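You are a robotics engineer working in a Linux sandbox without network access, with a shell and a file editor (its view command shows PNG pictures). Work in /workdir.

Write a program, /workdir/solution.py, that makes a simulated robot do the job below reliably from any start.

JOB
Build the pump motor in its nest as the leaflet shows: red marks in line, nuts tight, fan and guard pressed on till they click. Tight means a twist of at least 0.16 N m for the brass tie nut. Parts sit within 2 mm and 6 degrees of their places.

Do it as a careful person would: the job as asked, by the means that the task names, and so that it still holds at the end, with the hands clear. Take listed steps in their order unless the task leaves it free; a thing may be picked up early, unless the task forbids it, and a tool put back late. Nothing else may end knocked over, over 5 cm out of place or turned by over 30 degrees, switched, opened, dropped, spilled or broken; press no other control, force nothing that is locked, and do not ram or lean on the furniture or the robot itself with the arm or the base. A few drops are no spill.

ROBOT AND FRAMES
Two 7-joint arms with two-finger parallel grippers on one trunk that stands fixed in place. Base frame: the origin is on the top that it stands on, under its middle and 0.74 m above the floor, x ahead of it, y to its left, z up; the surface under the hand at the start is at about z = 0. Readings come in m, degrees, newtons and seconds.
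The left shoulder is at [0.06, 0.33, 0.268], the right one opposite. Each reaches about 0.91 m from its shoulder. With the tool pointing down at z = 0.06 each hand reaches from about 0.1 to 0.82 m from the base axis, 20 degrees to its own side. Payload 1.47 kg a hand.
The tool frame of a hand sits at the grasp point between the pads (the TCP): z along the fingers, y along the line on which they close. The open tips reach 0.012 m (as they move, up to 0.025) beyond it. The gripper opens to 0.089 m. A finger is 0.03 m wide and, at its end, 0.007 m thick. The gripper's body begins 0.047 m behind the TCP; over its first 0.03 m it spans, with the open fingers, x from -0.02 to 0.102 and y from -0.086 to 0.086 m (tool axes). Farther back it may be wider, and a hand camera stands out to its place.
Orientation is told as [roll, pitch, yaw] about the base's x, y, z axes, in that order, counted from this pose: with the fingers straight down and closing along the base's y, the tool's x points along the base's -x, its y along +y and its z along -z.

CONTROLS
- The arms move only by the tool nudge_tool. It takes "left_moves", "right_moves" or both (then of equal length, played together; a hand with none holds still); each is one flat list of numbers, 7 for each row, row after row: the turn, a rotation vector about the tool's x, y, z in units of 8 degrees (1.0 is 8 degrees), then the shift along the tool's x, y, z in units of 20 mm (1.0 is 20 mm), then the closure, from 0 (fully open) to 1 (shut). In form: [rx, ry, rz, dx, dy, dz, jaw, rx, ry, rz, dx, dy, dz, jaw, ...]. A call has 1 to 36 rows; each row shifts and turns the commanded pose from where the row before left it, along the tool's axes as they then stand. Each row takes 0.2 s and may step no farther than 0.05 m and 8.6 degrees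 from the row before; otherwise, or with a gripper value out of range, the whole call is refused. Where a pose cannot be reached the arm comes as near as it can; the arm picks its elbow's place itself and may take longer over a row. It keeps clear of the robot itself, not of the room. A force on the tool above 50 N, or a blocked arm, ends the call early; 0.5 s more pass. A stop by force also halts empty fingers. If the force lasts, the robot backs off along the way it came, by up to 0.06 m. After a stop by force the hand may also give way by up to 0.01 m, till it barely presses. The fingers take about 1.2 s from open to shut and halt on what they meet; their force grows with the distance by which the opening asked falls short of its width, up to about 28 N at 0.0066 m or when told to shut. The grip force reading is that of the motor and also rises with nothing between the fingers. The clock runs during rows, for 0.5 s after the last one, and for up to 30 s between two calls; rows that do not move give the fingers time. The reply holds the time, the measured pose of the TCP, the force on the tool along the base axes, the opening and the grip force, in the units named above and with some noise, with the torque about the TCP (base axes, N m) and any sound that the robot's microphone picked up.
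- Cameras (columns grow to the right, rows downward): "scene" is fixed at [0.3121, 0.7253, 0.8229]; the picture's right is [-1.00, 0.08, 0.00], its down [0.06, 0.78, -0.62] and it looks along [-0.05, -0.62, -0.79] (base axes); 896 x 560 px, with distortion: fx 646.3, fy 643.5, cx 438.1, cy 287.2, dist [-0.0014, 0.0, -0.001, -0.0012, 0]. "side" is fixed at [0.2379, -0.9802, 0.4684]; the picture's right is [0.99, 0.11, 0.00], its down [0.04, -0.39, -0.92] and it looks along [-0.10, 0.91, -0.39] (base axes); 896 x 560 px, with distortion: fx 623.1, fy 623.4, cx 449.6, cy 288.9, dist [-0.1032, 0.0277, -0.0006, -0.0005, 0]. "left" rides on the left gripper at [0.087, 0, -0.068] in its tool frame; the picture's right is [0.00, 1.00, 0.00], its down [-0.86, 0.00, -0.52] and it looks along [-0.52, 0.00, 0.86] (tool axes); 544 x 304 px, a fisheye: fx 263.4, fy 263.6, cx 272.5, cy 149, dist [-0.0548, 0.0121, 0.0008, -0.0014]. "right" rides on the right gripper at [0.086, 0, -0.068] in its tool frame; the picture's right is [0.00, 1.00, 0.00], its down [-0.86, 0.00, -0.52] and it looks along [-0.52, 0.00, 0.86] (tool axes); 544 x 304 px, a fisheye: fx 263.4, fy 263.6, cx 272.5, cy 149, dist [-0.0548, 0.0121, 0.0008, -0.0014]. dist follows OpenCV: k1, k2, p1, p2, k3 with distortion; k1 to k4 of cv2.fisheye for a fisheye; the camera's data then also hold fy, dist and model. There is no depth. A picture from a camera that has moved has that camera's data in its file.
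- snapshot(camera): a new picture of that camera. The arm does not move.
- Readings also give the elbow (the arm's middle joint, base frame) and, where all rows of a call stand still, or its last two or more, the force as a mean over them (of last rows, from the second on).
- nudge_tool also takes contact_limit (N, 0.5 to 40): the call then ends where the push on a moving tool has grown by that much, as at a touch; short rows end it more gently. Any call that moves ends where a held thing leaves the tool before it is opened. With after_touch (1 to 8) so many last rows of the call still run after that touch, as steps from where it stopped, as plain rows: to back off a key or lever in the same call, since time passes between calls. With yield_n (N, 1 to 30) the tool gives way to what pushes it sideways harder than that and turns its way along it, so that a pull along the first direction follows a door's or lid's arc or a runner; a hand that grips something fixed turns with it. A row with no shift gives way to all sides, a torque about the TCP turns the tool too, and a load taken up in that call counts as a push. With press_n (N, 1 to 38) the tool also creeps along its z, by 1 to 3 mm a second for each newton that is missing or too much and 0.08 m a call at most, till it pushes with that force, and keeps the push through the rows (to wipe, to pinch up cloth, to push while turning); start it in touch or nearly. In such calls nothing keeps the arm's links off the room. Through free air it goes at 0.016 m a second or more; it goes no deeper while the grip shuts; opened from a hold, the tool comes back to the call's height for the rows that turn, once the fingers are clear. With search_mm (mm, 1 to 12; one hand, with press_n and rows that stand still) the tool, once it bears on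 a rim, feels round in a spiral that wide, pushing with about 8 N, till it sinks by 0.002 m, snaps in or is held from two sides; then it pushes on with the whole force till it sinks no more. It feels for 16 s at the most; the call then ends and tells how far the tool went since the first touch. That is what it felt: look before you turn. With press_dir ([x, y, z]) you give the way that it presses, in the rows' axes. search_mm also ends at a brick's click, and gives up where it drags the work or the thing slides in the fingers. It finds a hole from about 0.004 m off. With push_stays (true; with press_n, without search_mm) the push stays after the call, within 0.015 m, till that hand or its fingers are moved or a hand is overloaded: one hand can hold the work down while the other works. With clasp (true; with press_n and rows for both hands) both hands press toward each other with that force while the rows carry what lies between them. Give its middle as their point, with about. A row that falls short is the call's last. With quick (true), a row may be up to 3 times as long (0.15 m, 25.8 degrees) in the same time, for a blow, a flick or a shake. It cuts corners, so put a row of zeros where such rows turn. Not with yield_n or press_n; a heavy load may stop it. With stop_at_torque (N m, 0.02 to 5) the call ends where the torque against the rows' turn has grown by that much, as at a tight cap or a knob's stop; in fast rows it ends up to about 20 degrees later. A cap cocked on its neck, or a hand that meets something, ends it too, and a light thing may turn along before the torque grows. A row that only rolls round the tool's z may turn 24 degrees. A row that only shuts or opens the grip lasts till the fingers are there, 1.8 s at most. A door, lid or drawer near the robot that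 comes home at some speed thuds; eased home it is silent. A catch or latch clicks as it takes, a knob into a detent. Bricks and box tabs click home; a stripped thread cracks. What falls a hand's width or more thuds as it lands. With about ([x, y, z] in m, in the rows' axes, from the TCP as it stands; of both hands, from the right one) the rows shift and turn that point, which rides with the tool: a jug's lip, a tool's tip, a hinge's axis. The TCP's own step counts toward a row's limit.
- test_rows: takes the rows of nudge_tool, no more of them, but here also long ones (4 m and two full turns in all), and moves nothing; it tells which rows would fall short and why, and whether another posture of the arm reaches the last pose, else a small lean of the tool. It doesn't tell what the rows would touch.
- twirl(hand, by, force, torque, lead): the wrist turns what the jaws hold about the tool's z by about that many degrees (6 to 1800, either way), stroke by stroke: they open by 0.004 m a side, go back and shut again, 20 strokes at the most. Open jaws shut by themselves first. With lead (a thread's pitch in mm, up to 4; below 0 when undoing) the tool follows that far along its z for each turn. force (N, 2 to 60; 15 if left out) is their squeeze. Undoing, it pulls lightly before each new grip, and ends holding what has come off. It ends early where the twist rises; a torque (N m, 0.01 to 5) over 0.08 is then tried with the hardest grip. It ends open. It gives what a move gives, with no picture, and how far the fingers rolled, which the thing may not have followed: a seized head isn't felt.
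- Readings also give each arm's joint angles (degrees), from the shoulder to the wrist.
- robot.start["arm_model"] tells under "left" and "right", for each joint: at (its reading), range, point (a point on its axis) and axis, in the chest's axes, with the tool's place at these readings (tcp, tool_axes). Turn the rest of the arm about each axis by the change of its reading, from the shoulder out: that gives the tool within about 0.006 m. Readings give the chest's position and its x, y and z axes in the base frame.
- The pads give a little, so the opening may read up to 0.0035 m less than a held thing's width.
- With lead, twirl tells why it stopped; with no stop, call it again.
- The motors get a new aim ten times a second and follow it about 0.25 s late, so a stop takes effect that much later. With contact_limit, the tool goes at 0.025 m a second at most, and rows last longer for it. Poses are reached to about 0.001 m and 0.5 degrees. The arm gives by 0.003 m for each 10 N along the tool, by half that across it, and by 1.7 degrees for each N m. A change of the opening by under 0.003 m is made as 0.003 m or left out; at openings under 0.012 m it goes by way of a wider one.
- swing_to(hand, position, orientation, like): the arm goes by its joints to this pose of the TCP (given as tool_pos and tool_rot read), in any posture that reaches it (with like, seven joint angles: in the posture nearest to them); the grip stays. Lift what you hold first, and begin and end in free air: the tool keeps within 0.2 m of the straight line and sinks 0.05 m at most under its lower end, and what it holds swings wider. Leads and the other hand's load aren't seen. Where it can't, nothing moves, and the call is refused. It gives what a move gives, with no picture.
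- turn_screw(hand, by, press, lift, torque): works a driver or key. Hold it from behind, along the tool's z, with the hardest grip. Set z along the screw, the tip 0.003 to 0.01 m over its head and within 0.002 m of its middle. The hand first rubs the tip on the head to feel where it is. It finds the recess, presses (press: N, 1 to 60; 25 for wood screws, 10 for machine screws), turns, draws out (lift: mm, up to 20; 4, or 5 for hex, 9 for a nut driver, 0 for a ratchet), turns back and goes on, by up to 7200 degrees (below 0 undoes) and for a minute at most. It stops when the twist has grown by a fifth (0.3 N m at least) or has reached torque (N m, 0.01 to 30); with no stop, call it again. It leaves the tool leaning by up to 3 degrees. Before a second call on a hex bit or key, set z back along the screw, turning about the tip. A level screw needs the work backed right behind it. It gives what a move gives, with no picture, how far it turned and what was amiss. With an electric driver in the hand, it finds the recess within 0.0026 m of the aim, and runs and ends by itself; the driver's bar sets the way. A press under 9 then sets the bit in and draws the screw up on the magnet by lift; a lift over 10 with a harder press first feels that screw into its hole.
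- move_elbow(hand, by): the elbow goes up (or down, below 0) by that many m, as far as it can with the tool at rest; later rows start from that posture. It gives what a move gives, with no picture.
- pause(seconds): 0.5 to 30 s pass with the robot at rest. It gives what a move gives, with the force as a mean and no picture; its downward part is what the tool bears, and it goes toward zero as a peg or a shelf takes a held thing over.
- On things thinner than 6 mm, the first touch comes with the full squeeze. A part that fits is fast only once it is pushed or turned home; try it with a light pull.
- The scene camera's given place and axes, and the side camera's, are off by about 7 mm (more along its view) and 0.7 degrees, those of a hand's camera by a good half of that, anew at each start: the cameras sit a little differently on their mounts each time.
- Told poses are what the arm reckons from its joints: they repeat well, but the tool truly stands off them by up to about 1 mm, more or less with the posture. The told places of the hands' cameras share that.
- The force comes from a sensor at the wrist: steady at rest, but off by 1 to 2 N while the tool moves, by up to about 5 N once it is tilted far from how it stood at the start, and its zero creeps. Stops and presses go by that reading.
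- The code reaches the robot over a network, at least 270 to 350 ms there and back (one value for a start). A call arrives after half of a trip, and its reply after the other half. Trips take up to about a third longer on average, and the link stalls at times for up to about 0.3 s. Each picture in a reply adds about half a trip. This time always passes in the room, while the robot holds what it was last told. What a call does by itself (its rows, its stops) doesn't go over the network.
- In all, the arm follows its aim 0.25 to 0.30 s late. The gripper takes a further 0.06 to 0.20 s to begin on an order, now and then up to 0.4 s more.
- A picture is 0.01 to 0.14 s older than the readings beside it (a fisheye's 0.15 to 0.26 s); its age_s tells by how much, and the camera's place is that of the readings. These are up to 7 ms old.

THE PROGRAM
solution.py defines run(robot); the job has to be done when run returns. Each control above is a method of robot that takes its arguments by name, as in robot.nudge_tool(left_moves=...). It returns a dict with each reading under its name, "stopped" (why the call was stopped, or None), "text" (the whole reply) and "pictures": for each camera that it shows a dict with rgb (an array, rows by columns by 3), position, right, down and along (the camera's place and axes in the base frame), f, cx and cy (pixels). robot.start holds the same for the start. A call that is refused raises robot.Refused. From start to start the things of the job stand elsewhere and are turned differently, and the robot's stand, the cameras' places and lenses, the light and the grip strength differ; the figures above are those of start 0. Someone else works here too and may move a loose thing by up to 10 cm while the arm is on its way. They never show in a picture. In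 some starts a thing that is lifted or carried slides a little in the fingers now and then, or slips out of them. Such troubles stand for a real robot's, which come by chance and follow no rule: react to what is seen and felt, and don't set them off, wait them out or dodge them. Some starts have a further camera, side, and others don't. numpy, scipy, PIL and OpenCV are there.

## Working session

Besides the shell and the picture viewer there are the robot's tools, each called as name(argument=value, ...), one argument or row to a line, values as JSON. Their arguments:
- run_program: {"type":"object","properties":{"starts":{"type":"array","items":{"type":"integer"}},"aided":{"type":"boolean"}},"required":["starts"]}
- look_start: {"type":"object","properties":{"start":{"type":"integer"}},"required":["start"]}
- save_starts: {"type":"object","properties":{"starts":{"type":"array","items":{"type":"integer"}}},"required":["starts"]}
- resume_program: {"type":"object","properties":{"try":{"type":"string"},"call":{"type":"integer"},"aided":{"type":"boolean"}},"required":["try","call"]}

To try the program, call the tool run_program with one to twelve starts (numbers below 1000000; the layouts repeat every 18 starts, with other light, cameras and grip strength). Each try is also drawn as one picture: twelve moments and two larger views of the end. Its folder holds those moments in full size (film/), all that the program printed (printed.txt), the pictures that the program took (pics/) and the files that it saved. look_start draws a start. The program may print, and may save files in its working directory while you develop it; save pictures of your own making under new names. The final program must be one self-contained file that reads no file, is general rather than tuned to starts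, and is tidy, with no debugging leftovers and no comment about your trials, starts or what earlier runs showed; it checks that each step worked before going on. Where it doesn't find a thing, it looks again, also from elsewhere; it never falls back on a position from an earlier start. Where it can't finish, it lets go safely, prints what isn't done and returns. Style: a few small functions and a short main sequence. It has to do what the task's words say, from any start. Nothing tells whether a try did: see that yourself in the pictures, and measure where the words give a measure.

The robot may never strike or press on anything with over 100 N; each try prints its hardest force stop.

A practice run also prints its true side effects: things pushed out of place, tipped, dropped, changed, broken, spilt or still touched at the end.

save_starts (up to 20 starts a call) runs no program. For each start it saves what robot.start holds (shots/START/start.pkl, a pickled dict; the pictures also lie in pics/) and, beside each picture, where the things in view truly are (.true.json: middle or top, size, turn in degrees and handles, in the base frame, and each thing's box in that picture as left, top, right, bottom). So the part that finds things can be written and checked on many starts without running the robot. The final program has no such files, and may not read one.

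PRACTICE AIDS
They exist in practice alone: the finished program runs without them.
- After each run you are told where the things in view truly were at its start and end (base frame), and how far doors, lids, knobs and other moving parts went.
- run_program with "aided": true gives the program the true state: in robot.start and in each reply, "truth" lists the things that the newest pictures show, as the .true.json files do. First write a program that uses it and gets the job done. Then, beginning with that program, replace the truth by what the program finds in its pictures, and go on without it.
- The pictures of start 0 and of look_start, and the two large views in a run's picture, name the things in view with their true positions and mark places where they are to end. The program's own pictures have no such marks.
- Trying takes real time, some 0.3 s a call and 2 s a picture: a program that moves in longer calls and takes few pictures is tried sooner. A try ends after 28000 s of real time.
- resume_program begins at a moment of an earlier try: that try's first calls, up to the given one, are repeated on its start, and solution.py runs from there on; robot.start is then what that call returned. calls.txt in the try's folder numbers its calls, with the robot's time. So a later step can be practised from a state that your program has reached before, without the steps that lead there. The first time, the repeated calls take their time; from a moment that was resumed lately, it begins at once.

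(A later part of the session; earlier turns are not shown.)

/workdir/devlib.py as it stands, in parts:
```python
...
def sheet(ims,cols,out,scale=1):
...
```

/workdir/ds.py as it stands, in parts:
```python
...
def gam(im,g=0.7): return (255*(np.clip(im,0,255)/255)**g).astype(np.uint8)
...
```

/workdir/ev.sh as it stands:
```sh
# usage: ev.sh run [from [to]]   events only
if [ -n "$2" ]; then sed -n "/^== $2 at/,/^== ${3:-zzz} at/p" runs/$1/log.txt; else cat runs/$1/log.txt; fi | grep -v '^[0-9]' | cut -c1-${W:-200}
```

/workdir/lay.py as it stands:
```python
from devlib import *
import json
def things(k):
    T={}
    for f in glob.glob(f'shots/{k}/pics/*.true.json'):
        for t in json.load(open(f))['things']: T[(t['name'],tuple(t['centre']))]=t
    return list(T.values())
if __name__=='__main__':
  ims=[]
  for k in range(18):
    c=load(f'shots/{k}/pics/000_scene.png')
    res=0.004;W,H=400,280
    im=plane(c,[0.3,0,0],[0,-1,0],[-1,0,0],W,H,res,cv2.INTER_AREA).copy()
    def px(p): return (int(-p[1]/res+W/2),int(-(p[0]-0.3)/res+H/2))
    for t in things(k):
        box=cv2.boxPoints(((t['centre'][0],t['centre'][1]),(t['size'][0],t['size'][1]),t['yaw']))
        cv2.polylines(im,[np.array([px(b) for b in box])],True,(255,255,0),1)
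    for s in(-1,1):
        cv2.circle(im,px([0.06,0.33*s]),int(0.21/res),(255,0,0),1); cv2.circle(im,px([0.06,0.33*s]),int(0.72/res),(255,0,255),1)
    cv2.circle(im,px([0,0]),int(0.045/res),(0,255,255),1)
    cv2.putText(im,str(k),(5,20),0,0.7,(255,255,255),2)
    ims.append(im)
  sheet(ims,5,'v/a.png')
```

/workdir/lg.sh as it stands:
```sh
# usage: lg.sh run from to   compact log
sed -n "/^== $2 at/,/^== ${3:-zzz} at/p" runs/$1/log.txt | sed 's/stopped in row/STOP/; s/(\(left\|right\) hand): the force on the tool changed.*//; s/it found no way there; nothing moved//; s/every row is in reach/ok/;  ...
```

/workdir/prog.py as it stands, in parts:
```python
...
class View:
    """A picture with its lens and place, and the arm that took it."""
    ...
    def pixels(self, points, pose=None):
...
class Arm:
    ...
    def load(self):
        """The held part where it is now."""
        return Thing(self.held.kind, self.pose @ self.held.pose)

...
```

```bash
cd /workdir; sh ev.sh 019_start72 s6 | head -40; sh lg.sh 019_start72 s6 | head -50
```

```text
== s6 at call 396 cpu 52
OVER nut left rank 1 lean -30 heading 105 crowd 0.0
CONFIRM 0.62 nut [29.3 -231.4 -0.0] y0 t0 ERR -1.7,8.6,-0.0
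CONFIRM 0.00 nut [18.4 -220.5 -0.0] y0 t0 ERR -12.6,19.5,-0.0
PRINT Trying again: the brass tie nut is not where it was.
INSPECT nut [ 0.029 -0.231] 1.92 nut [31.0 -240.4 0.0] y-0 t0 ERR 0.0,-0.4,0.0
LOCATED nut [31.0 -240.4 0.0] y-0 t0 ERR 0.0,-0.4,0.0
OVER nut left rank 1 lean -30 heading 105 crowd 0.01
CONFIRM 0.00 nut [29.7 -235.7 0.0] y-0 t0 ERR -1.3,4.3,0.0
PRINT Trying again: the brass tie nut is not where it was.
INSPECT nut [ 0.031 -0.24 ] 1.86 nut [30.9 -240.6 -0.0] y0 t0 ERR -0.1,-0.6,-0.0
LOCATED nut [30.9 -240.6 -0.0] y0 t0 ERR -0.1,-0.6,-0.0
OVER nut left rank 1 lean -30 heading 105 crowd 0.0
CONFIRM 0.00 nut [30.8 -235.5 -0.0] y0 t0 ERR -0.2,4.5,-0.0
PRINT Trying again: the brass tie nut is not where it was.
INSPECT nut [ 0.031 -0.241] 1.86 nut [30.5 -240.8 0.0] y0 t0 ERR -0.5,-0.8,0.0
LOCATED nut [30.5 -240.8 0.0] y0 t0 ERR -0.5,-0.8,0.0
OVER nut left rank 1 lean -30 heading 105 crowd 0.01
CONFIRM 0.00 nut [32.9 -235.3 0.0] y0 t0 ERR 1.9,4.7,0.0
PRINT Trying again: the brass tie nut is not where it was.
INSPECT nut [ 0.03  -0.241] 1.86 nut [30.7 -240.4 -0.0] y-0 t0 ERR -0.3,-0.4,-0.0
LOCATED nut [30.7 -240.4 -0.0] y-0 t0 ERR -0.3,-0.4,-0.0
OVER nut left rank 1 lean -30 heading 105 crowd 0.0
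CONFIRM 0.26 nut [31.4 -232.4 -0.0] y0 t0 ERR 0.4,7.6,-0.0
PRINT Trying again: the brass tie nut is not where it was.
INSPECT nut [ 0.031 -0.24 ] 1.84 nut [30.8 -240.4 -0.0] y0 t0 ERR -0.2,-0.4,-0.0
LOCATED nut [30.8 -240.4 -0.0] y0 t0 ERR -0.2,-0.4,-0.0
OVER nut left rank 1 lean -30 heading 105 crowd 0.0
CONFIRM 0.00 nut [29.9 -236.1 -0.0] y0 t0 ERR -1.1,3.9,-0.0
PRINT Trying again: the brass tie nut is not where it was.
INSPECT nut [ 0.031 -0.24 ] 1.85 nut [30.5 -240.3 0.0] y0 t0 ERR -0.5,-0.3,0.0
LOCATED nut [30.5 -240.3 0.0] y0 t0 ERR -0.5,-0.3,0.0
OVER nut left rank 1 lean -30 heading 105 crowd 0.01
CONFIRM 0.00 nut [30.1 -235.9 0.0] y0 t0 ERR -0.9,4.1,0.0
PRINT Trying again: the brass tie nut is not where it was.
INSPECT nut [ 0.031 -0.24 ] 1.86 nut [30.8 -240.6 0.0] y0 t0 ERR -0.2,-0.6,0.0
LOCATED nut [30.8 -240.6 0.0] y0 t0 ERR -0.2,-0.6,0.0
OVER nut left rank 1 lean -30 heading 105 crowd 0.0
CONFIRM 0.00 nut [32.4 -234.9 0.0] y0 t0 ERR 1.4,5.1,0.0
PRINT Trying again: the brass tie nut is not where it was.
== s6 at call 396 cpu 52
397 677.7 nudge r  p[209.1 46.8 175.5] r[0.7 -0.2 -178.9] F[-0.32 -1.15 -0.06] g36.8
398 test right hand would fall short: row 11, 12 (row 11: the arm would meet the robot's body; short by 0.045 m and 0.0 degrees; another posture of the arm reaches the la
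399 test ok
400 test right hand would fall short: row 7, 8, 9, 11, 12 (row 7: the arm would meet the robot's body; short by 0.004 m and 2.0 degrees; no clear posture reaches the last
401 test right hand would fall short: row 7, 8, 9 (row 7: the arm would meet the robot's body; short by 0.004 m and 2.0 degrees; another posture of the arm reaches the la
402 681.1 swing r  p[106.7 -168.5 361.3] r[-0.1 0.3 -170.8] F[-0.5 -1.2 -0.1] g36.8 q[70 -60 2 138 2 102 62]
403 683.5 swing r  p[17.4 -201.8 124.9] r[0.2 -30.1 -60.1] F[-0.9 -1.6 0.2] g36.8 q[112 -34 2 164 -3 79 -5]
404 test right hand would fall short: row 3, 4, 5, 6 (row 3: the arm would meet the robot's body; short by 0.016 m and 0.0 degrees; no clear posture reaches the last pose
405 test right hand would fall short: row 11, 12 (row 11: the arm would meet the robot's body; short by 0.041 m and 0.0 degrees; another posture of the arm reaches the la
406 test ok
407 686.6 nudge l  p[23.7 748.5 380.3] r[-0.1 -0.2 -85.0] F[0.11 -0.53 0.25] g36.8
408 687.9 swing r  p[17.6 -202.0 169.9] r[0.2 -29.9 -60.2] F[-0.8 -1.0 -0.2] g37.2 q[112 -39 2 160 -2 89 -6]
409 690.2 swing r  p[236.0 -171.3 239.7] r[0.6 -20.1 -131.9] F[-0.4 -1.1 0.0] g36.8 q[45 -29 -1 140 -2 89 -4]
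410 692.7 swing r  p[358.3 -477.3 310.1] r[0.7 -10.0 156.3] F[-0.4 -0.9 -0.1] g36.8 q[-25 -20 -1 122 -1 88 -2]
411 695.8 swing r  p[24.4 -748.9 379.9] r[0.1 -0.2 85.2] F[-0.6 -1.0 -0.1] g36.8 q[-92 -10 -3 103 0 88 0]
412 test ok
413 698.2 swing l  p[241.7 578.5 269.1] r[-0.2 0.0 -150.8] F[0.1 -0.6 0.4] g36.8 q[-55 -34 1 140 1 73 -25]
414 701.4 swing l  p[489.7 238.8 211.7] r[-16.0 -15.4 76.1] F[0.0 -0.8 0.7] g36.8 q[17 -14 0 140 -24 41 -72]
415 704.6 swing l  p[39.7 -177.4 125.7] r[-0.1 -30.0 -74.8] F[0.0 -0.4 0.4] g36.8 q[85 5 4 139 -50 10 -118]
416 test ok
417 708.2 nudge l contact=10 p[23.3 -214.9 124.7] r[0.0 -30.0 -75.3] F[0.1 -0.3 0.8] g36.8
OVER nut left rank 1 lean -30 heading 105 crowd 0.0
418 709.3 nudge l  p[23.4 -214.9 124.6] r[0.0 -30.0 -75.3] F[0.2 -0.44 0.75] g36.8
419 snap left takenut
CONFIRM 0.62 nut [29.3 -231.4 -0.0] y0 t0 ERR -1.7,8.6,-0.0
420 712.6 nudge l contact=10 p[22.6 -214.6 78.5] r[0.0 -29.9 -74.8] F[0.2 -0.7 0.7] g36.8
421 713.6 nudge l  p[22.7 -214.5 78.3] r[0.0 -29.9 -74.8] F[0.14 -0.67 0.56] g36.8
422 snap left takenut
CONFIRM 0.00 nut [18.4 -220.5 -0.0] y0 t0 ERR -12.6,19.5,-0.0
PRINT Trying again: the brass tie nut is not where it was.
423 716.0 nudge l  p[24.1 -214.7 124.8] r[0.0 -29.9 -74.8] F[0.1 -0.6 0.4] g36.8
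424 717.4 nudge l  p[39.6 -178.0 126.2] r[0.0 -30.0 -74.8] F[0.1 -0.4 0.7] g36.8
425 720.4 swing l  p[64.1 22.7 269.5] r[0.1 0.2 66.2] F[-0.1 -0.7 1.3] g36.8 q[87 -34 2 140 1 73 -26]
426 722.0 swing l  p[177.6 28.2 282.1] r[0.0 0.0 76.7] F[0.1 -0.5 0.5] g36.8 q[67 -30 1 136 1 74 -35]
427 723.9 swing l  p[49.4 -163.9 117.4] r[0.1 16.3 29.8] F[0.1 -0.4 0.4] g36.8 q[81 9 6 128 22 38 -81]
428 724.9 nudge l  p[49.7 -163.8 117.4] r[-0.1 16.4 29.8] F[0.37 -0.51 0.49] g36.8
429 snap left inspnut
INSPECT nut [ 0.029 -0.231] 1.92 nut [31.0 -240.4 0.0] y-0 t0 ERR 0.0,-0.4,0.0
LOCATED nut [31.0 -240.4 0.0] y-0 t0 ERR 0.0,-0.4,0.0
430 test ok
431 728.1 swing l  p[174.6 27.0 281.5] r[0.0 0.3 75.9] F[0.1 -0.5 0.3] g36.8 q[68 -31 1 136 1 74 -36]
432 729.5 swing l  p[71.1 22.8 269.1] r[0.0 0.0 67.3] F[0.5 -1.0 0.5] g36.8 q[86 -34 2 140 1 73 -26]
433 732.3 swing l  p[39.8 -177.9 125.3] r[0.1 -29.8 -75.1] F[0.1 -0.4 0.7] g36.8 q[88 5 2 139 -49 10 -119]
434 test ok
435 735.2 nudge l contact=10 p[23.7 -214.4 124.8] r[-0.2 -30.3 -74.8] F[0.0 -0.4 0.6] g36.8
OVER nut left rank 1 lean -30 heading 105 crowd 0.01
436 736.3 nudge l  p[24.0 -214.3 124.8] r[-0.2 -30.3 -74.8] F[0.05 -0.35 0.45] g36.8
437 snap left takenut
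CONFIRM 0.00 nut [29.7 -235.7 0.0] y-0 t0 ERR -1.3,4.3,0.0
```

```bash
cd /workdir; cat ds.py | head -70; ls runs/019_start72/my | grep -n "041\|042"
```

```text
from prog import *
import pickle,glob
from types import SimpleNamespace
from devlib import sheet
from lay import things
np.set_printoptions(precision=4,suppress=True,linewidth=200)
def lv(f,fix=None):
    d=pickle.load(open(f,'rb')); h=d['camera']; r=d['read']
    if h in('left','right'):
        tool=frame(r[h+'_tool_pos'],Rotation.from_euler('xyz',r[h+'_tool_rot'],degrees=True).as_matrix()@TOLD_ZERO)
        v=View(d['picture'],SimpleNamespace(mount=fix[h+'_mount'] if fix and h+'_mount' in fix else inv(tool)@told_place(d['picture'])@(np.eye(4) if fix is None else fix[h]),pose=tool,gap=r[h+'_finger_gap'],name=h))
    else: v=View(d['picture'])
    v.hand=h; v.tag=d['tag']; v.truth=d['truth']; v.file=f
    return v
def views(run,pat,fix=None): return [lv(f,fix) for f in sorted(glob.glob(f'/workdir/runs/{run}/my/*_{pat}.pkl'))]
def gam(im,g=0.7): return (255*(np.clip(im,0,255)/255)**g).astype(np.uint8)
def patch(v,P,half,n=240):
    a=np.array(P)-v.eye; a/=np.linalg.norm(a); r=v.pose[:3,0]-a*(a@v.pose[:3,0]); r/=np.linalg.norm(r); d=np.cross(a,r)
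    s=np.linspace(-half,half,n); pts=np.array(P)+s[None,:,None]*r+s[:,None,None]*d
    return gam(sample(v.rgb,v.pixels(pts),cv2.INTER_CUBIC))
NAMES={'end shield':SHIELD,'black-sealed bearing':BEARING,'small stator':STATOR,'small rotor':ROTOR,'brass spacer':SPACER,'flanged crankcase':CRANKCASE,'weighted eccentric':ECCENTRIC,'red-sealed bearing':RED_BEARING,'piston rod':ROD,'blue collar':COLLAR,'brass tie nut':NUT,'white fan':FAN,'four-legged guard':GUARD}
def true_pose(t):
    k=NAMES[t['name']]; P=upright([*t['centre'][:2],t['foot_top_z'][0]],t['yaw'])
    if k is ROD: return upright([*t['centre'][:2],0],t['yaw'])@frame([0.0195,0,0.0033],turn([0,1,0],9.6))
    P=P@upright([{CRANKCASE:.009,ECCENTRIC:-.004}.get(k,0),0,0])
    return P if k.period else upright(P[:3,3])
RUNS=['010_start%d'%k for k in (18,20,22,25,29,31,32,33,34)]
def cal(run): return pickle.load(open(f'/workdir/runs/{run}/cal.pkl','rb'))
def parts(k,N): return [t for t in things(k%18) if t['name'] in NAMES and apart(t['centre'],N[:3,3])<0.75]

def ck0(run,name):
    import wrap
    return wrap.U(open(f'/workdir/runs/{run}/my/ck_{name}.pkl','rb')).load()[1]
def mounts(run):
    c=ck(run,'stock'); return {a.name+'_mount':a.mount for a in c.arms}
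def draw(v,things,S=3,half=0.06,n=360,centre=None):
    """a patch round the first thing with the things' outlines"""
    c=v.pixels(things[0].centre if centre is None else centre); r=half*v.picture['f']/norm(v.eye-things[0].centre); k=n/(2*r)
    M=np.array([[k,0,n/2-k*c[0]],[0,k,n/2-k*c[1]]]); im=gam(cv2.warpAffine(v.rgb,M,(n,n),flags=cv2.INTER_CUBIC))
    for t,col in zip(things,[(255,255,0),(255,0,255),(0,255,255)]):
        for p in v.pixels(carry(t.pose,t.kind.outline[:,:3])): cv2.circle(im,np.round(M@[*p,1]).astype(int),1,col,-1)
    return im
def ck(run,name):
    c=ck0(run,name)
    for k,v in dict(refused=[],doubts=0,clicks=0,shown=None).items(): c.__dict__.setdefault(k,v)
    return c
11:0041_cal.pkl
75:0419_takenut.pkl
76:0422_takenut.pkl
77:0429_inspnut.pkl
```

```bash
cd /workdir; cat > sh1.py <<'E'
"""usage: sh1.py out run:call ...   whole pictures, side by side"""
import sys; from ds import *
ims=[]
for a in sys.argv[2:]:
    run,ns=a.split(':')
    for n in ns.split(','):
        f=glob.glob(f'runs/{run}/my/{int(n):04d}_*.pkl')[0]; v=lv(f); im=gam(v.rgb).copy(); cv2.putText(im,f'{run[-2:]}:{n} {v.tag}',(4,14),0,0.45,(255,255,0),1); ims.append(im)
sheet(ims,3 if len(ims)>4 else 2,f'v/{sys.argv[1]}.png')
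E
python sh1.py a 019_start72:419,422,429,437; sh ev.sh 019_start88 s4 | head -14; sh ev.sh 019_start82 s4; sh ev.sh 019_start74 stock | tail -12
```

```text
== s4 at call 432 cpu 68
OVER space left rank 1 lean 20 heading -90 crowd 0.03
CONFIRM 0.21 space [-96.0 50.3 0.0] y0 t0 ERR -11.0,5.3,0.0
PRINT Trying again: the brass spacer is not where it was.
INSPECT space [-0.085  0.045] 1.74 space [-85.3 45.3 -0.0] y0 t0 ERR -0.3,0.3,-0.0
LOCATED space [-85.3 45.3 -0.0] y0 t0 ERR -0.3,0.3,-0.0
OVER space left rank 1 lean 20 heading -90 crowd 0.01
CONFIRM 0.27 space [-94.4 51.6 -0.0] y0 t0 ERR -9.4,6.6,-0.0
PRINT Trying again: the brass spacer is not where it was.
INSPECT space [-0.085  0.045] 1.78 space [-85.2 45.0 0.0] y0 t0 ERR -0.2,0.0,0.0
LOCATED space [-85.2 45.0 0.0] y0 t0 ERR -0.2,0.0,0.0
OVER space left rank 1 lean 20 heading -90 crowd 0.01
CONFIRM 0.15 space [-93.7 51.8 0.0] y0 t0 ERR -8.7,6.8,0.0
PRINT Trying again: the brass spacer is not where it was.
== s4 at call 335 cpu 56
OVER space right rank 1 lean -30 heading -120 crowd 0.0
CONFIRM 1.14 space [-44.0 -66.3 0.0] y-0 t0 ERR -1.0,-0.3,0.0
CONFIRM 0.50 space [-51.9 -73.0 -7.2] y0 t7 ERR -8.9,-7.0,-7.2
PRINT Trying again: the brass spacer is not where it was.
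INSPECT space [-0.044 -0.066] 1.64 space [-43.0 -66.3 0.0] y0 t0 ERR -0.0,-0.3,0.0
LOCATED space [-43.0 -66.3 0.0] y0 t0 ERR -0.0,-0.3,0.0
OVER space right rank 1 lean -30 heading -120 crowd 0.0
CONFIRM 1.31 space [-43.9 -66.5 0.0] y-0 t0 ERR -0.9,-0.5,0.0
CONFIRM 0.00 space [-51.5 -69.5 0.0] y-0 t0 ERR -8.5,-3.5,0.0
PRINT Trying again: the brass spacer is not where it was.
INSPECT space [-0.044 -0.067] 1.70 space [-43.2 -66.2 0.0] y0 t0 ERR -0.2,-0.2,0.0
LOCATED space [-43.2 -66.2 0.0] y0 t0 ERR -0.2,-0.2,0.0
OVER space right rank 1 lean -30 heading -120 crowd 0.0
CONFIRM 1.21 space [-44.2 -66.0 0.0] y0 t0 ERR -1.2,-0.0,0.0
CONFIRM 0.50 space [-56.3 -66.1 -4.3] y6 t38 ERR -13.3,-0.1,-4.3
PRINT Trying again: the brass spacer lies otherwise than it seemed.
PRINT STOPPED no hand can get at the brass spacer 4
== end at call 401 cpu 59
LOCATED red [258.1 74.3 -0.1] y-0 t0 ERR 0.1,0.3,-0.1
OVER black left rank 1 lean -20 heading -30 crowd 0.0
CONFIRM 1.82 black [155.3 274.1 -0.0] y0 t0 ERR -0.7,0.1,-0.0
CONFIRM 1.41 black [155.4 274.2 0.0] y-0 t0 ERR -0.6,0.2,0.0
TAKEN left black [188.9 254.6 131.3] y-0 t0 ERR -0.1,0.6,0.3
OVER crank left rank 0 lean 0 heading -43 crowd 0.44
CONFIRM 1.29 crank [192.5 165.4 0.4] y-132 t0 ERR -0.5,0.1,0.4 y-0.4
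CONFIRM 1.19 crank [192.8 165.7 0.0] y-132 t0 ERR -0.2,0.4,0.0 y-0.4
TAKEN left crank [193.4 166.2 132.8] y-132 t0 ERR 0.4,-0.1,-0.2 y-0.4
PRINT STOPPED there is no bare spot for the crankcase 0
== end at call 183 cpu 51
PRINT The hands are not clear: there is no bare spot for the crankcase.
```

View /workdir/v/a.png

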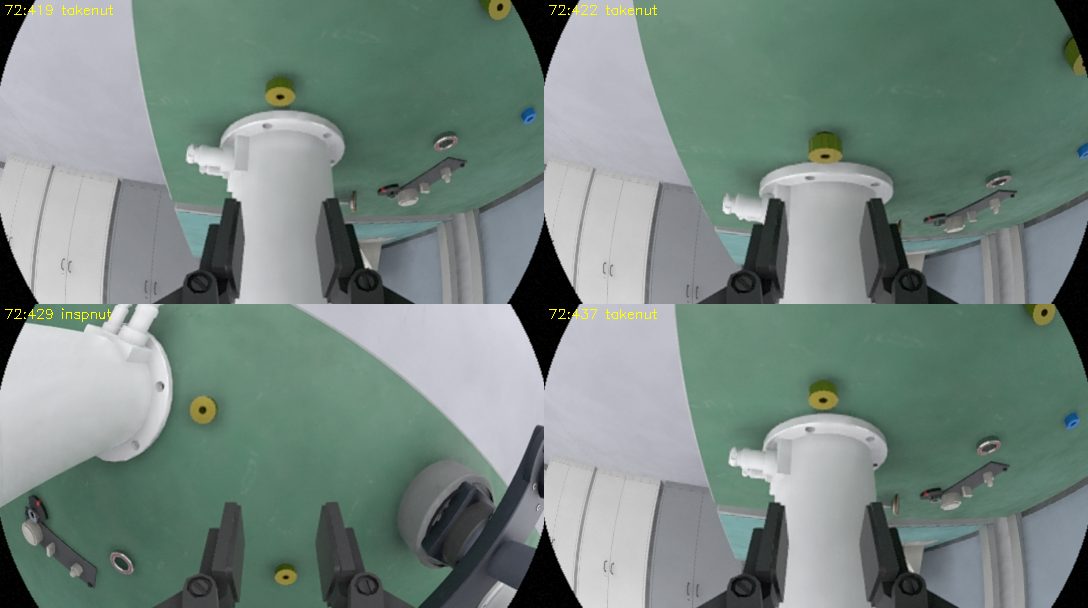

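```bash
cd /workdir; sh lg.sh 019_start88 s4 | grep -n "snap\|stop\|STOP\|heard\|blocked" | head -12; sh lg.sh 019_start82 s4 | head -70; grep -n -i "blocked\|STOP\|heard" runs/019_start88/log.txt | cut -c1-220 | head -30
```

```text
2:433 803.7 nudge l  p[341.7 227.3 379.6] r[-0.1 0.1 160.0] F[-1.2 0.67 -0.31] g31.7  hardest press of base, trunk or arm so far: 405 N | stops so far: 3
3:434 806.1 swing r  p[313.9 -507.1 330.8] r[-0.1 -0.3 147.6] F[-0.1 0.3 -0.2] g16.1 q[-36 -33 1 130 1 83 -3] hardest press of base, trunk or arm so far: 405 N | stops so f
4:435 808.4 swing r  p[22.2 -748.9 380.1] r[0.0 -0.1 85.1] F[-0.3 0.1 -0.2] g16.1 q[-91 -10 -4 103 -1 87 0] hardest press of base, trunk or arm so far: 405 N | stops so far
7:438 812.3 swing l  p[178.8 76.7 378.9] r[0.1 0.1 130.1] F[-0.9 0.7 -0.3] g31.7 q[62 -37 2 125 1 92 14] hardest press of base, trunk or arm so far: 405 N | stops so far: 3
8:439 814.3 swing l  p[-26.4 84.7 376.2] r[-0.1 0.1 100.2] F[-0.8 0.7 -0.3] g31.7 q[108 -41 1 127 0 94 29] hardest press of base, trunk or arm so far: 405 N | stops so far:
9:440 816.9 swing l  p[-76.9 131.3 412.1] r[0.3 -0.2 166.2] F[-0.8 0.8 -0.5] g31.7 q[118 -42 3 122 2 100 107] hardest press of base, trunk or arm so far: 405 N | stops so f
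10:441 818.5 swing l  p[-254.1 156.0 318.7] r[-0.3 0.2 125.6] F[-0.9 1.0 -0.5] g31.7 q[146 -23 4 124 1 79 95] hardest press of base, trunk or arm so far: 405 N | stops so fa
11:442 820.2 swing l  p[-136.4 290.9 396.8] r[0.3 0.0 94.3] F[-0.7 0.9 -0.2] g31.7 q[161 -51 4 128 3 102 78] hardest press of base, trunk or arm so far: 405 N | stops so far
12:443 822.6 swing l  p[-135.8 121.3 124.6] r[0.0 19.9 90.0] F[-1.5 0.3 -0.1] g31.7 q[141 -38 0 172 -27 36 71] hardest press of base, trunk or arm so far: 405 N | stops so f
14:445 827.0 nudge l contact=10 p[-84.9 60.4 125.2] r[0.1 19.9 90.1] F[-1.3 1.0 -0.8] g31.7  hardest press of base, trunk or arm so far: 405 N | stops so far: 3
16:446 828.1 nudge l  p[-84.9 60.4 125.1] r[0.0 19.9 90.0] F[-1.35 0.98 -0.72] g31.7  hardest press of base, trunk or arm so far: 405 N | stops so far: 3
17:447 snap left takespace
== s4 at call 335 cpu 56
336 601.2 nudge r  p[23.7 -748.7 379.8] r[0.0 -0.2 85.0] F[-0.35 0.28 -0.27] g31.6
337 604.0 swing l  p[342.4 227.0 380.3] r[0.1 -0.2 160.0] F[0.0 -0.4 0.0] g15.9 q[19 -33 0 122 0 91 0]
338 test right hand would fall short: row 8, 9, 10, 11, 12 (row 8: the arm would meet the robot's body; short by 0.13 m and 34.0 degrees; another posture of the arm reach
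339 test right hand would fall short: row 8, 9 (row 8: the arm would meet the robot's body; short by 0.13 m and 34.0 degrees; another posture of the arm reaches the last 
340 607.0 swing r  p[325.0 -671.5 388.5] r[0.2 -0.1 151.8] F[-0.2 0.0 -0.1] g31.6 q[-49 -8 -2 99 -1 89 -24]
341 608.8 swing r  p[498.4 -403.6 396.2] r[0.0 0.0 -141.1] F[-0.4 0.1 -0.2] g31.6 q[-12 -5 2 95 0 90 -48]
342 611.3 swing r  p[132.0 -163.8 407.7] r[0.3 0.1 -105.6] F[-0.1 0.1 -0.5] g31.6 q[64 -53 1 127 1 106 -9]
343 615.2 swing r  p[-56.1 -244.4 455.4] r[-0.1 0.0 118.1] F[0.1 0.1 -0.5] g31.6 q[143 -54 0 118 0 116 -155]
344 616.9 swing r  p[-193.1 -65.0 349.3] r[-0.3 0.3 93.0] F[-0.5 0.6 -0.4] g31.6 q[132 -21 1 118 0 84 -140]
345 619.1 swing r  p[-120.4 -91.4 125.2] r[-0.1 -30.0 75.1] F[-0.2 1.6 -0.8] g31.6 q[138 -33 2 170 -44 38 -80]
346 test right hand would fall short: row 6, 7 (row 6: the arm would meet the robot's body; short by 0.017 m and 0.0 degrees; another posture of the arm reaches the last 
347 test ok
348 621.0 swing r  p[-82.8 -79.3 124.9] r[0.1 -29.8 59.7] F[-0.3 1.4 -0.5] g31.6 q[134 -32 3 168 -41 44 -73]
349 test ok
350 624.0 nudge r contact=10 p[-43.5 -68.1 124.8] r[-0.4 -30.1 60.5] F[-0.7 1.5 -0.9] g31.6
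OVER space right rank 1 lean -30 heading -120 crowd 0.0
351 625.0 nudge r  p[-43.8 -68.1 124.9] r[-0.4 -30.2 60.5] F[-0.59 1.57 -0.91] g31.6
352 snap right takespace
CONFIRM 1.14 space [-44.0 -66.3 0.0] y-0 t0 ERR -1.0,-0.3,0.0
353 628.9 nudge r contact=10 p[-45.0 -67.8 66.4] r[0.1 -29.8 59.7] F[-0.4 1.5 -0.8] g31.6
354 629.9 nudge r  p[-45.0 -67.7 66.6] r[0.1 -29.8 59.7] F[-0.36 1.54 -0.86] g31.6
355 snap right takespace
CONFIRM 0.50 space [-51.9 -73.0 -7.2] y0 t7 ERR -8.9,-7.0,-7.2
PRINT Trying again: the brass spacer is not where it was.
356 632.2 nudge r  p[-42.7 -68.0 124.9] r[0.2 -29.8 59.7] F[0.0 1.9 -1.0] g31.6
357 633.6 nudge r  p[-84.1 -79.5 125.4] r[0.2 -30.0 59.7] F[-0.2 1.5 -1.0] g31.6
358 635.7 swing r  p[-231.3 -46.9 180.6] r[-0.3 -0.2 29.2] F[-0.4 0.0 -0.4] g31.6 q[137 -9 -2 134 0 54 -73]
359 638.6 swing r  p[-128.6 -87.2 268.7] r[-0.1 0.0 -76.9] F[-0.5 0.0 -0.7] g31.6 q[124 -34 3 140 2 73 23]
360 640.1 swing r  p[-224.1 -173.8 281.0] r[0.3 0.1 -63.6] F[-0.2 0.0 -0.1] g31.6 q[146 -30 4 136 2 74 33]
361 642.9 swing r  p[-94.4 -95.6 112.9] r[0.0 19.8 -150.2] F[-0.5 1.1 -0.8] g31.6 q[131 -23 5 160 -22 50 121]
362 643.9 nudge r  p[-94.6 -95.7 113.1] r[0.0 19.9 -150.1] F[-0.71 1.17 -0.61] g31.6
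363 snap right inspspace
INSPECT space [-0.044 -0.066] 1.64 space [-43.0 -66.3 0.0] y0 t0 ERR -0.0,-0.3,0.0
LOCATED space [-43.0 -66.3 0.0] y0 t0 ERR -0.0,-0.3,0.0
364 test right hand would fall short: row 12 (row 12: the arm would meet the robot's body; short by 0.034 m and 0.0 degrees; another posture of the arm reaches the last p
365 test ok
366 test ok
367 648.8 swing r  p[-222.3 -170.1 281.0] r[-0.1 -0.1 -64.3] F[-0.3 0.5 -0.6] g31.6 q[146 -30 4 136 2 74 33]
368 651.2 swing r  p[-225.9 -131.9 383.3] r[0.1 0.0 2.2] F[-0.4 -0.2 -0.6] g31.6 q[141 -24 3 115 1 89 -38]
369 654.3 swing r  p[-254.4 -142.2 348.7] r[-0.1 0.0 108.3] F[-0.5 0.1 -0.2] g31.6 q[146 -22 2 118 1 83 -140]
370 656.7 swing r  p[-82.4 -79.5 124.4] r[-0.1 -29.9 60.0] F[-0.1 1.6 -0.8] g31.6 q[134 -32 3 168 -42 44 -73]
371 test ok
372 659.6 nudge r contact=10 p[-43.7 -68.0 125.3] r[0.2 -30.2 59.9] F[-0.5 1.4 -0.9] g31.6
OVER space right rank 1 lean -30 heading -120 crowd 0.0
373 660.7 nudge r  p[-43.9 -68.0 125.3] r[0.2 -30.2 59.9] F[-0.46 1.49 -0.88] g31.6
374 snap right takespace
CONFIRM 1.31 space [-43.9 -66.5 0.0] y-0 t0 ERR -0.9,-0.5,0.0
375 664.5 nudge r contact=10 p[-44.6 -69.3 66.2] r[-0.2 -29.8 60.2] F[-0.2 1.5 -0.7] g31.6
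376 665.6 nudge r  p[-44.6 -69.0 66.5] r[-0.2 -29.8 60.1] F[-0.16 1.46 -0.63] g31.6
377 snap right takespace
CONFIRM 0.00 space [-51.5 -69.5 0.0] y-0 t0 ERR -8.5,-3.5,0.0
PRINT Trying again: the brass spacer is not where it was.
378 667.8 nudge r  p[-43.6 -68.6 124.9] r[-0.2 -29.8 60.1] F[-0.3 1.6 -0.9] g31.6
379 669.3 nudge r  p[-83.1 -78.5 125.2] r[-0.2 -29.9 60.1] F[-0.3 1.9 -0.6] g31.6
380 671.4 swing r  p[-231.3 -46.8 181.5] r[0.1 -0.1 29.4] F[-0.2 0.1 -0.2] g31.6 q[137 -9 -1 135 0 54 -73]
381 674.2 swing r  p[-127.5 -86.1 268.8] r[-0.3 0.0 -77.1] F[-0.4 0.2 -0.2] g31.6 q[124 -34 3 141 2 73 23]
382 675.9 swing r  p[-223.9 -172.2 281.0] r[-0.1 0.2 -63.7] F[0.0 0.4 -0.1] g31.6 q[146 -30 4 136 2 74 33]
383 678.7 swing r  p[-94.4 -95.5 112.9] r[0.0 19.9 -150.3] F[-0.6 0.7 -0.6] g31.6 q[131 -23 5 160 -22 50 121]
384 679.7 nudge r  p[-94.6 -95.6 113.1] r[0.0 19.9 -150.2] F[-0.51 0.8 -0.45] g31.6
385 snap right inspspace
INSPECT space [-0.044 -0.067] 1.70 space [-43.2 -66.2 0.0] y0 t0 ERR -0.2,-0.2,0.0
LOCATED space [-43.2 -66.2 0.0] y0 t0 ERR -0.2,-0.2,0.0
386 test right hand would fall short: row 12 (row 12: the arm would meet the robot's body; short by 0.034 m and 0.0 degrees; another posture of the arm reaches the last p
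387 test ok
388 test ok
389 684.6 swing r  p[-222.0 -169.6 281.9] r[0.0 0.2 -64.3] F[0.1 -0.1 -0.4] g31.6 q[146 -30 4 136 2 74 33]
390 687.0 swing r  p[-225.0 -131.0 383.3] r[0.0 0.2 2.0] F[-0.2 0.2 -0.2] g31.6 q[141 -24 3 115 1 89 -38]
391 690.0 swing r  p[-254.0 -141.4 349.4] r[0.0 0.0 108.5] F[0.0 0.1 -0.3] g31.6 q[148 -22 1 118 0 83 -140]
392 692.4 swing r  p[-82.2 -79.7 124.2] r[-0.1 -29.9 60.1] F[0.1 1.2 -0.8] g31.6 q[134 -32 3 169 -42 44 -73]
182:159 322.5 nudge r contact=3 p[358.9 -67.0 35.4] r[-0.2 0.7 -139.2] F[0.2 0.4 -0.1] g19.2  stopped in row 19 (right hand): the force on the tool changed by as much as was asked; the commanded pose now lies on the row'
291:243 472.8 nudge r contact=4 p[294.3 -215.2 42.5] r[-0.1 0.0 -134.9] F[-0.2 0.0 0.1] g61.9  stopped in row 4 (right hand): the force on the tool changed by as much as was asked; the commanded pose now lies on the row'
339:280 531.6 nudge l contact=4 p[294.5 -216.6 53.5] r[-0.3 0.3 45.2] F[-0.3 0.4 -1.4] g26.0  stopped in row 8 (left hand): the force on the tool changed by as much as was asked; the commanded pose now lies on the row's 
361:296 555.7 nudge l contact=5 p[137.3 186.2 109.1] r[0.1 -8.3 120.1] F[-1.0 0.1 0.1] g71.5  the left forearm leant on something, up to 406 N | hardest press of base, trunk or arm so far: 405 N | stops so far: 1 | stopp
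362:297 556.8 nudge l  p[137.5 184.4 110.8] r[0.4 -8.1 119.9] F[-0.51 0.35 -0.41] g71.5  hardest press of base, trunk or arm so far: 405 N | stops so far: 1
364:298 557.8 nudge l  p[129.3 192.6 99.9] r[-0.1 -8.5 119.7] F[-0.4 0.4 -0.1] g71.5  the left forearm leant on something, up to 44 N | hardest press of base, trunk or arm so far: 405 N | stops so far: 1
365:299 559.1 nudge l  p[131.6 193.5 111.9] r[-0.8 -8.6 120.0] F[0.7 -1.9 1.0] g71.5  the left forearm leant on something, up to 147 N | hardest press of base, trunk or arm so far: 405 N | stops so far: 2 | stopped in ro
366:300 561.6 nudge l  p[131.6 196.4 121.0] r[-1.6 -9.3 119.9] F[-0.5 0.2 -0.6] g71.5  the left forearm leant on something, up to 104 N | hardest press of base, trunk or arm so far: 405 N | stops so far: 3 | stopped in r
367:301 563.1 nudge l  p[129.6 191.6 162.8] r[-1.6 -9.2 119.9] F[-0.7 0.2 -0.8] g71.5  hardest press of base, trunk or arm so far: 405 N | stops so far: 3
368:302 565.4 nudge r  p[23.8 -748.9 380.0] r[0.0 0.0 84.9] F[-0.28 0.07 -0.08] g71.5  hardest press of base, trunk or arm so far: 405 N | stops so far: 3
369:303 567.6 swing l  p[341.7 227.3 379.8] r[0.0 0.1 160.1] F[-0.6 0.0 -0.6] g71.5 q[19 -33 0 122 0 91 0] hardest press of base, trunk or arm so far: 405 N | stops so far: 3
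371:305 570.4 swing r  p[381.8 -572.0 370.7] r[0.0 0.1 -170.7] F[-0.1 0.0 0.0] g71.5 q[-34 -14 -3 108 -1 86 -46] hardest press of base, trunk or arm so far: 405 N | stops so far: 3
372:306 572.7 swing r  p[418.6 -192.2 361.0] r[0.1 0.1 -66.3] F[-0.1 0.0 -0.1] g71.5 q[22 -18 -1 113 0 84 -92] hardest press of base, trunk or arm so far: 405 N | stops so far: 3
373:307 575.0 swing r  p[129.7 29.3 349.4] r[-0.2 0.1 38.3] F[-0.1 0.0 0.0] g71.5 q[78 -21 1 118 0 83 -140] hardest press of base, trunk or arm so far: 405 N | stops so far: 3
374:308 577.5 swing r  p[323.8 -22.2 180.9] r[-0.1 0.2 -57.1] F[0.1 -0.2 -0.2] g71.5 q[49 -9 0 135 0 54 -74] hardest press of base, trunk or arm so far: 405 N | stops so far: 3
375:309 580.1 swing r  p[137.2 130.9 212.3] r[0.3 10.0 -104.9] F[0.0 0.0 -0.1] g71.5 q[78 -6 3 129 -1 47 7] hardest press of base, trunk or arm so far: 405 N | stops so far: 3
377:311 582.9 nudge r contact=10 p[122.9 168.0 212.1] r[-0.2 9.9 -105.0] F[-0.1 0.1 0.1] g71.5  hardest press of base, trunk or arm so far: 405 N | stops so far: 3
379:312 584.0 nudge r  p[123.3 167.8 212.2] r[-0.3 10.0 -105.0] F[0.02 -0.05 0.0] g71.5  hardest press of base, trunk or arm so far: 405 N | stops so far: 3
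382:314 587.3 nudge r contact=10 p[123.1 167.9 172.1] r[-0.3 10.0 -105.0] F[-0.1 0.0 0.1] g71.5  hardest press of base, trunk or arm so far: 405 N | stops so far: 3
383:315 588.4 nudge r  p[123.2 168.0 172.2] r[-0.3 10.0 -105.0] F[-0.17 0.03 0.2] g71.5  hardest press of base, trunk or arm so far: 405 N | stops so far: 3
386:317 595.3 nudge r contact=5 p[130.0 191.1 39.0] r[0.2 10.0 -104.9] F[-0.1 0.2 0.1] g71.5  hardest press of base, trunk or arm so far: 405 N | stops so far: 3
387:318 596.9 nudge r contact=5 p[128.8 191.7 29.5] r[0.2 10.0 -105.0] F[-0.1 0.0 0.0] g71.5  hardest press of base, trunk or arm so far: 405 N | stops so far: 3
388:319 598.9 nudge r  p[129.3 191.6 29.8] r[0.2 10.0 -105.0] F[-0.12 0.05 0.13] g55.6  hardest press of base, trunk or arm so far: 405 N | stops so far: 3
389:320 601.8 nudge r  p[123.9 168.1 171.5] r[0.1 9.9 -105.0] F[-0.4 0.2 -3.8] g55.6  hardest press of base, trunk or arm so far: 405 N | stops so far: 3
390:321 603.2 nudge r  p[123.7 168.1 212.3] r[0.1 9.9 -105.0] F[-0.1 0.2 -3.9] g55.6  hardest press of base, trunk or arm so far: 405 N | stops so far: 3
391:322 604.7 nudge r  p[137.4 131.3 212.2] r[0.1 10.0 -105.0] F[-0.1 0.2 -3.7] g55.6  hardest press of base, trunk or arm so far: 405 N | stops so far: 3
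394:324 606.6 swing r  p[219.5 68.2 162.7] r[-0.2 10.2 -111.7] F[-0.1 0.0 -3.6] g55.6 q[67 -9 1 142 1 38 -1] hardest press of base, trunk or arm so far: 405 N | stops so far: 3
396:326 608.1 nudge r  p[219.2 68.6 163.0] r[-0.2 10.2 -111.7] F[-0.14 0.11 -3.62] g55.6  hardest press of base, trunk or arm so far: 405 N | stops so far: 3
398:328 612.2 nudge r contact=10 p[219.6 69.0 101.4] r[0.3 9.6 -112.1] F[-0.3 0.1 -3.5] g55.6  hardest press of base, trunk or arm so far: 405 N | stops so far: 3
399:329 615.5 nudge r contact=10 p[219.8 68.2 44.2] r[0.3 10.0 -111.6] F[-0.2 0.2 -3.5] g55.6  hardest press of base, trunk or arm so far: 405 N | stops so far: 3
```

```bash
cd /workdir; sed -n '/^284 /,/^301 /p' runs/019_start88/log.txt | cut -c1-520; grep -c "leant" runs/019_*/log.txt; python - <<'E'
import pickle,glob
for n in (292,295):
  for f in glob.glob(f'/workdir/runs/019_start88/my/0{n}_*.pkl'):
    d=pickle.load(open(f,'rb')); print(n,d['read']['left_joint angles'],d['read']['left_elbow'],d['read']['left_tool_pos'])
E
grep -n "^29[5-9]" runs/019_start88/calls.txt | cut -c1-300
```

```text
284 538.5 nudge l  p[325.5 -183.9 158.4] r[-0.3 0.3 45.2] F[-0.5 0.2 -0.5] g31.7  
285 539.5 nudge l  p[325.5 -184.2 158.5] r[-0.3 0.3 45.2] F[-0.5 0.28 -0.58] g31.7  
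286 snap left seatblack
MOTOR 0.66 [ 0.9 -1. ] -0.3
SEATED black True TRUE shiel 0.4,0.4 z10 y179 t0; black 0.4,0.4 z21 y-6 t0
== s2 at call 286 cpu 61
287 542.8 nudge l  p[325.5 -184.1 158.4] r[-0.3 0.3 45.2] F[-0.53 0.23 -0.57] g71.5  
288 test every row is in reach
289 546.0 swing l  p[129.8 192.5 162.6] r[0.1 -10.0 119.7] F[-0.7 0.4 -0.2] g71.5 q[61 -60 1 169 1 80 1] 
290 test every row is in reach
OVER stato left rank 1 lean -10 heading -60 crowd 0.0
291 547.4 nudge l  p[130.9 192.3 162.9] r[0.1 -10.1 120.2] F[-0.51 0.37 -0.14] g71.5  
292 snap left takestato
CONFIRM 0.91 stato [130.2 192.7 -0.2] y-0 t0 ERR 0.2,-0.3,-0.2
293 551.5 nudge l contact=10 p[130.3 192.4 101.2] r[-0.3 -9.9 119.7] F[-0.8 0.1 -0.2] g71.5  
294 552.5 nudge l  p[130.2 192.6 101.0] r[-0.3 -9.8 119.7] F[-0.49 -0.03 -0.27] g71.5  
295 snap left takestato
CONFIRM 0.85 stato [129.7 192.6 -0.1] y0 t0 ERR -0.3,-0.4,-0.1
296 555.7 nudge l contact=5 p[137.3 186.2 109.1] r[0.1 -8.3 120.1] F[-1.0 0.1 0.1] g71.5  the left forearm leant on something, up to 406 N | hardest press of base, trunk or arm so far: 405 N | stops so far: 1 | stopped in row 1 (left hand): the arm was blocked (forearm on something outside); the commanded pose is now the measured one
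297 556.8 nudge l  p[137.5 184.4 110.8] r[0.4 -8.1 119.9] F[-0.51 0.35 -0.41] g71.5  hardest press of base, trunk or arm so far: 405 N | stops so far: 1
PRINT Trying again: the fingers didn't close on the stator.
298 557.8 nudge l  p[129.3 192.6 99.9] r[-0.1 -8.5 119.7] F[-0.4 0.4 -0.1] g71.5  the left forearm leant on something, up to 44 N | hardest press of base, trunk or arm so far: 405 N | stops so far: 1
299 559.1 nudge l  p[131.6 193.5 111.9] r[-0.8 -8.6 120.0] F[0.7 -1.9 1.0] g71.5  the left forearm leant on something, up to 147 N | hardest press of base, trunk or arm so far: 405 N | stops so far: 2 | stopped in row 3 (left hand): the arm was blocked (forearm on something outside); the commanded pose is now the measured one
300 561.6 nudge l  p[131.6 196.4 121.0] r[-1.6 -9.3 119.9] F[-0.5 0.2 -0.6] g71.5  the left forearm leant on something, up to 104 N | hardest press of base, trunk or arm so far: 405 N | stops so far: 3 | stopped in row 3 (left hand): the arm was blocked (forearm on something outside); the commanded pose is now the measured one
301 563.1 nudge l  p[129.6 191.6 162.8] r[-1.6 -9.2 119.9] F[-0.7 0.2 -0.8] g71.5  hardest press of base, trunk or arm so far: 405 N | stops so far: 3
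runs/019_start72/log.txt:0
runs/019_start74/log.txt:0
runs/019_start75/log.txt:0
runs/019_start76/log.txt:0
runs/019_start79/log.txt:0
runs/019_start80/log.txt:0
runs/019_start82/log.txt:0
runs/019_start83/log.txt:0
runs/019_start85/log.txt:0
runs/019_start86/log.txt:0
runs/019_start87/log.txt:0
runs/019_start88/log.txt:4
292 [60.9, -59.3, 1.1, 169.2, 1.4, 80.2, 1.2] [-0.0501, 0.526, 0.4632] [0.1309, 0.1923, 0.1629]
295 [61.1, -54.2, 2.1, 177.7, 1.9, 66.2, 1.0] [-0.0418, 0.5099, 0.4819] [0.1302, 0.1926, 0.101]
295:295 552.9 s snapshot
296:296 555.7 s nudge_tool
297:297 556.8 s nudge_tool
298:298 557.8 s nudge_tool
299:299 559.1 s nudge_tool
```

```bash
cd /workdir; ls runs/019_start88/ runs/019_start88/film; python - <<'E'
import pickle,numpy as np,cv2
from ds import *
s=pickle.load(open('runs/019_start88/my/start.pkl','rb')); print(s['pictures'].keys())
ims=[gam(np.asarray(s['pictures'][k]['rgb'])) for k in s['pictures'] if k in('scene','side')]
v=View(s['pictures']['scene']); print(v.eye)
for p in [(-0.042,0.51,0.482),(0.113,0.222,0.35),(0.06,0.33,0.268)]:
    cv2.circle(ims[0],v.pixels(np.array(p)).astype(int),6,(255,0,0),2)
sheet(ims,2,'v/a.png')
E
```

```text
runs/019_start88/:
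calls.txt
film
film.png
log.txt
my
pics
printed.txt
solution.py

runs/019_start88/film:
00_0s.png
01_38s.png
02_84s.png
03_118s.png
04_171s.png
05_253s.png
06_318s.png
07_446s.png
08_620s.png
09_764s.png
10_897s.png
11_1032s.png
dict_keys(['scene', 'right', 'left', 'side'])
[-0.5515  0.0303  0.715 ]
```

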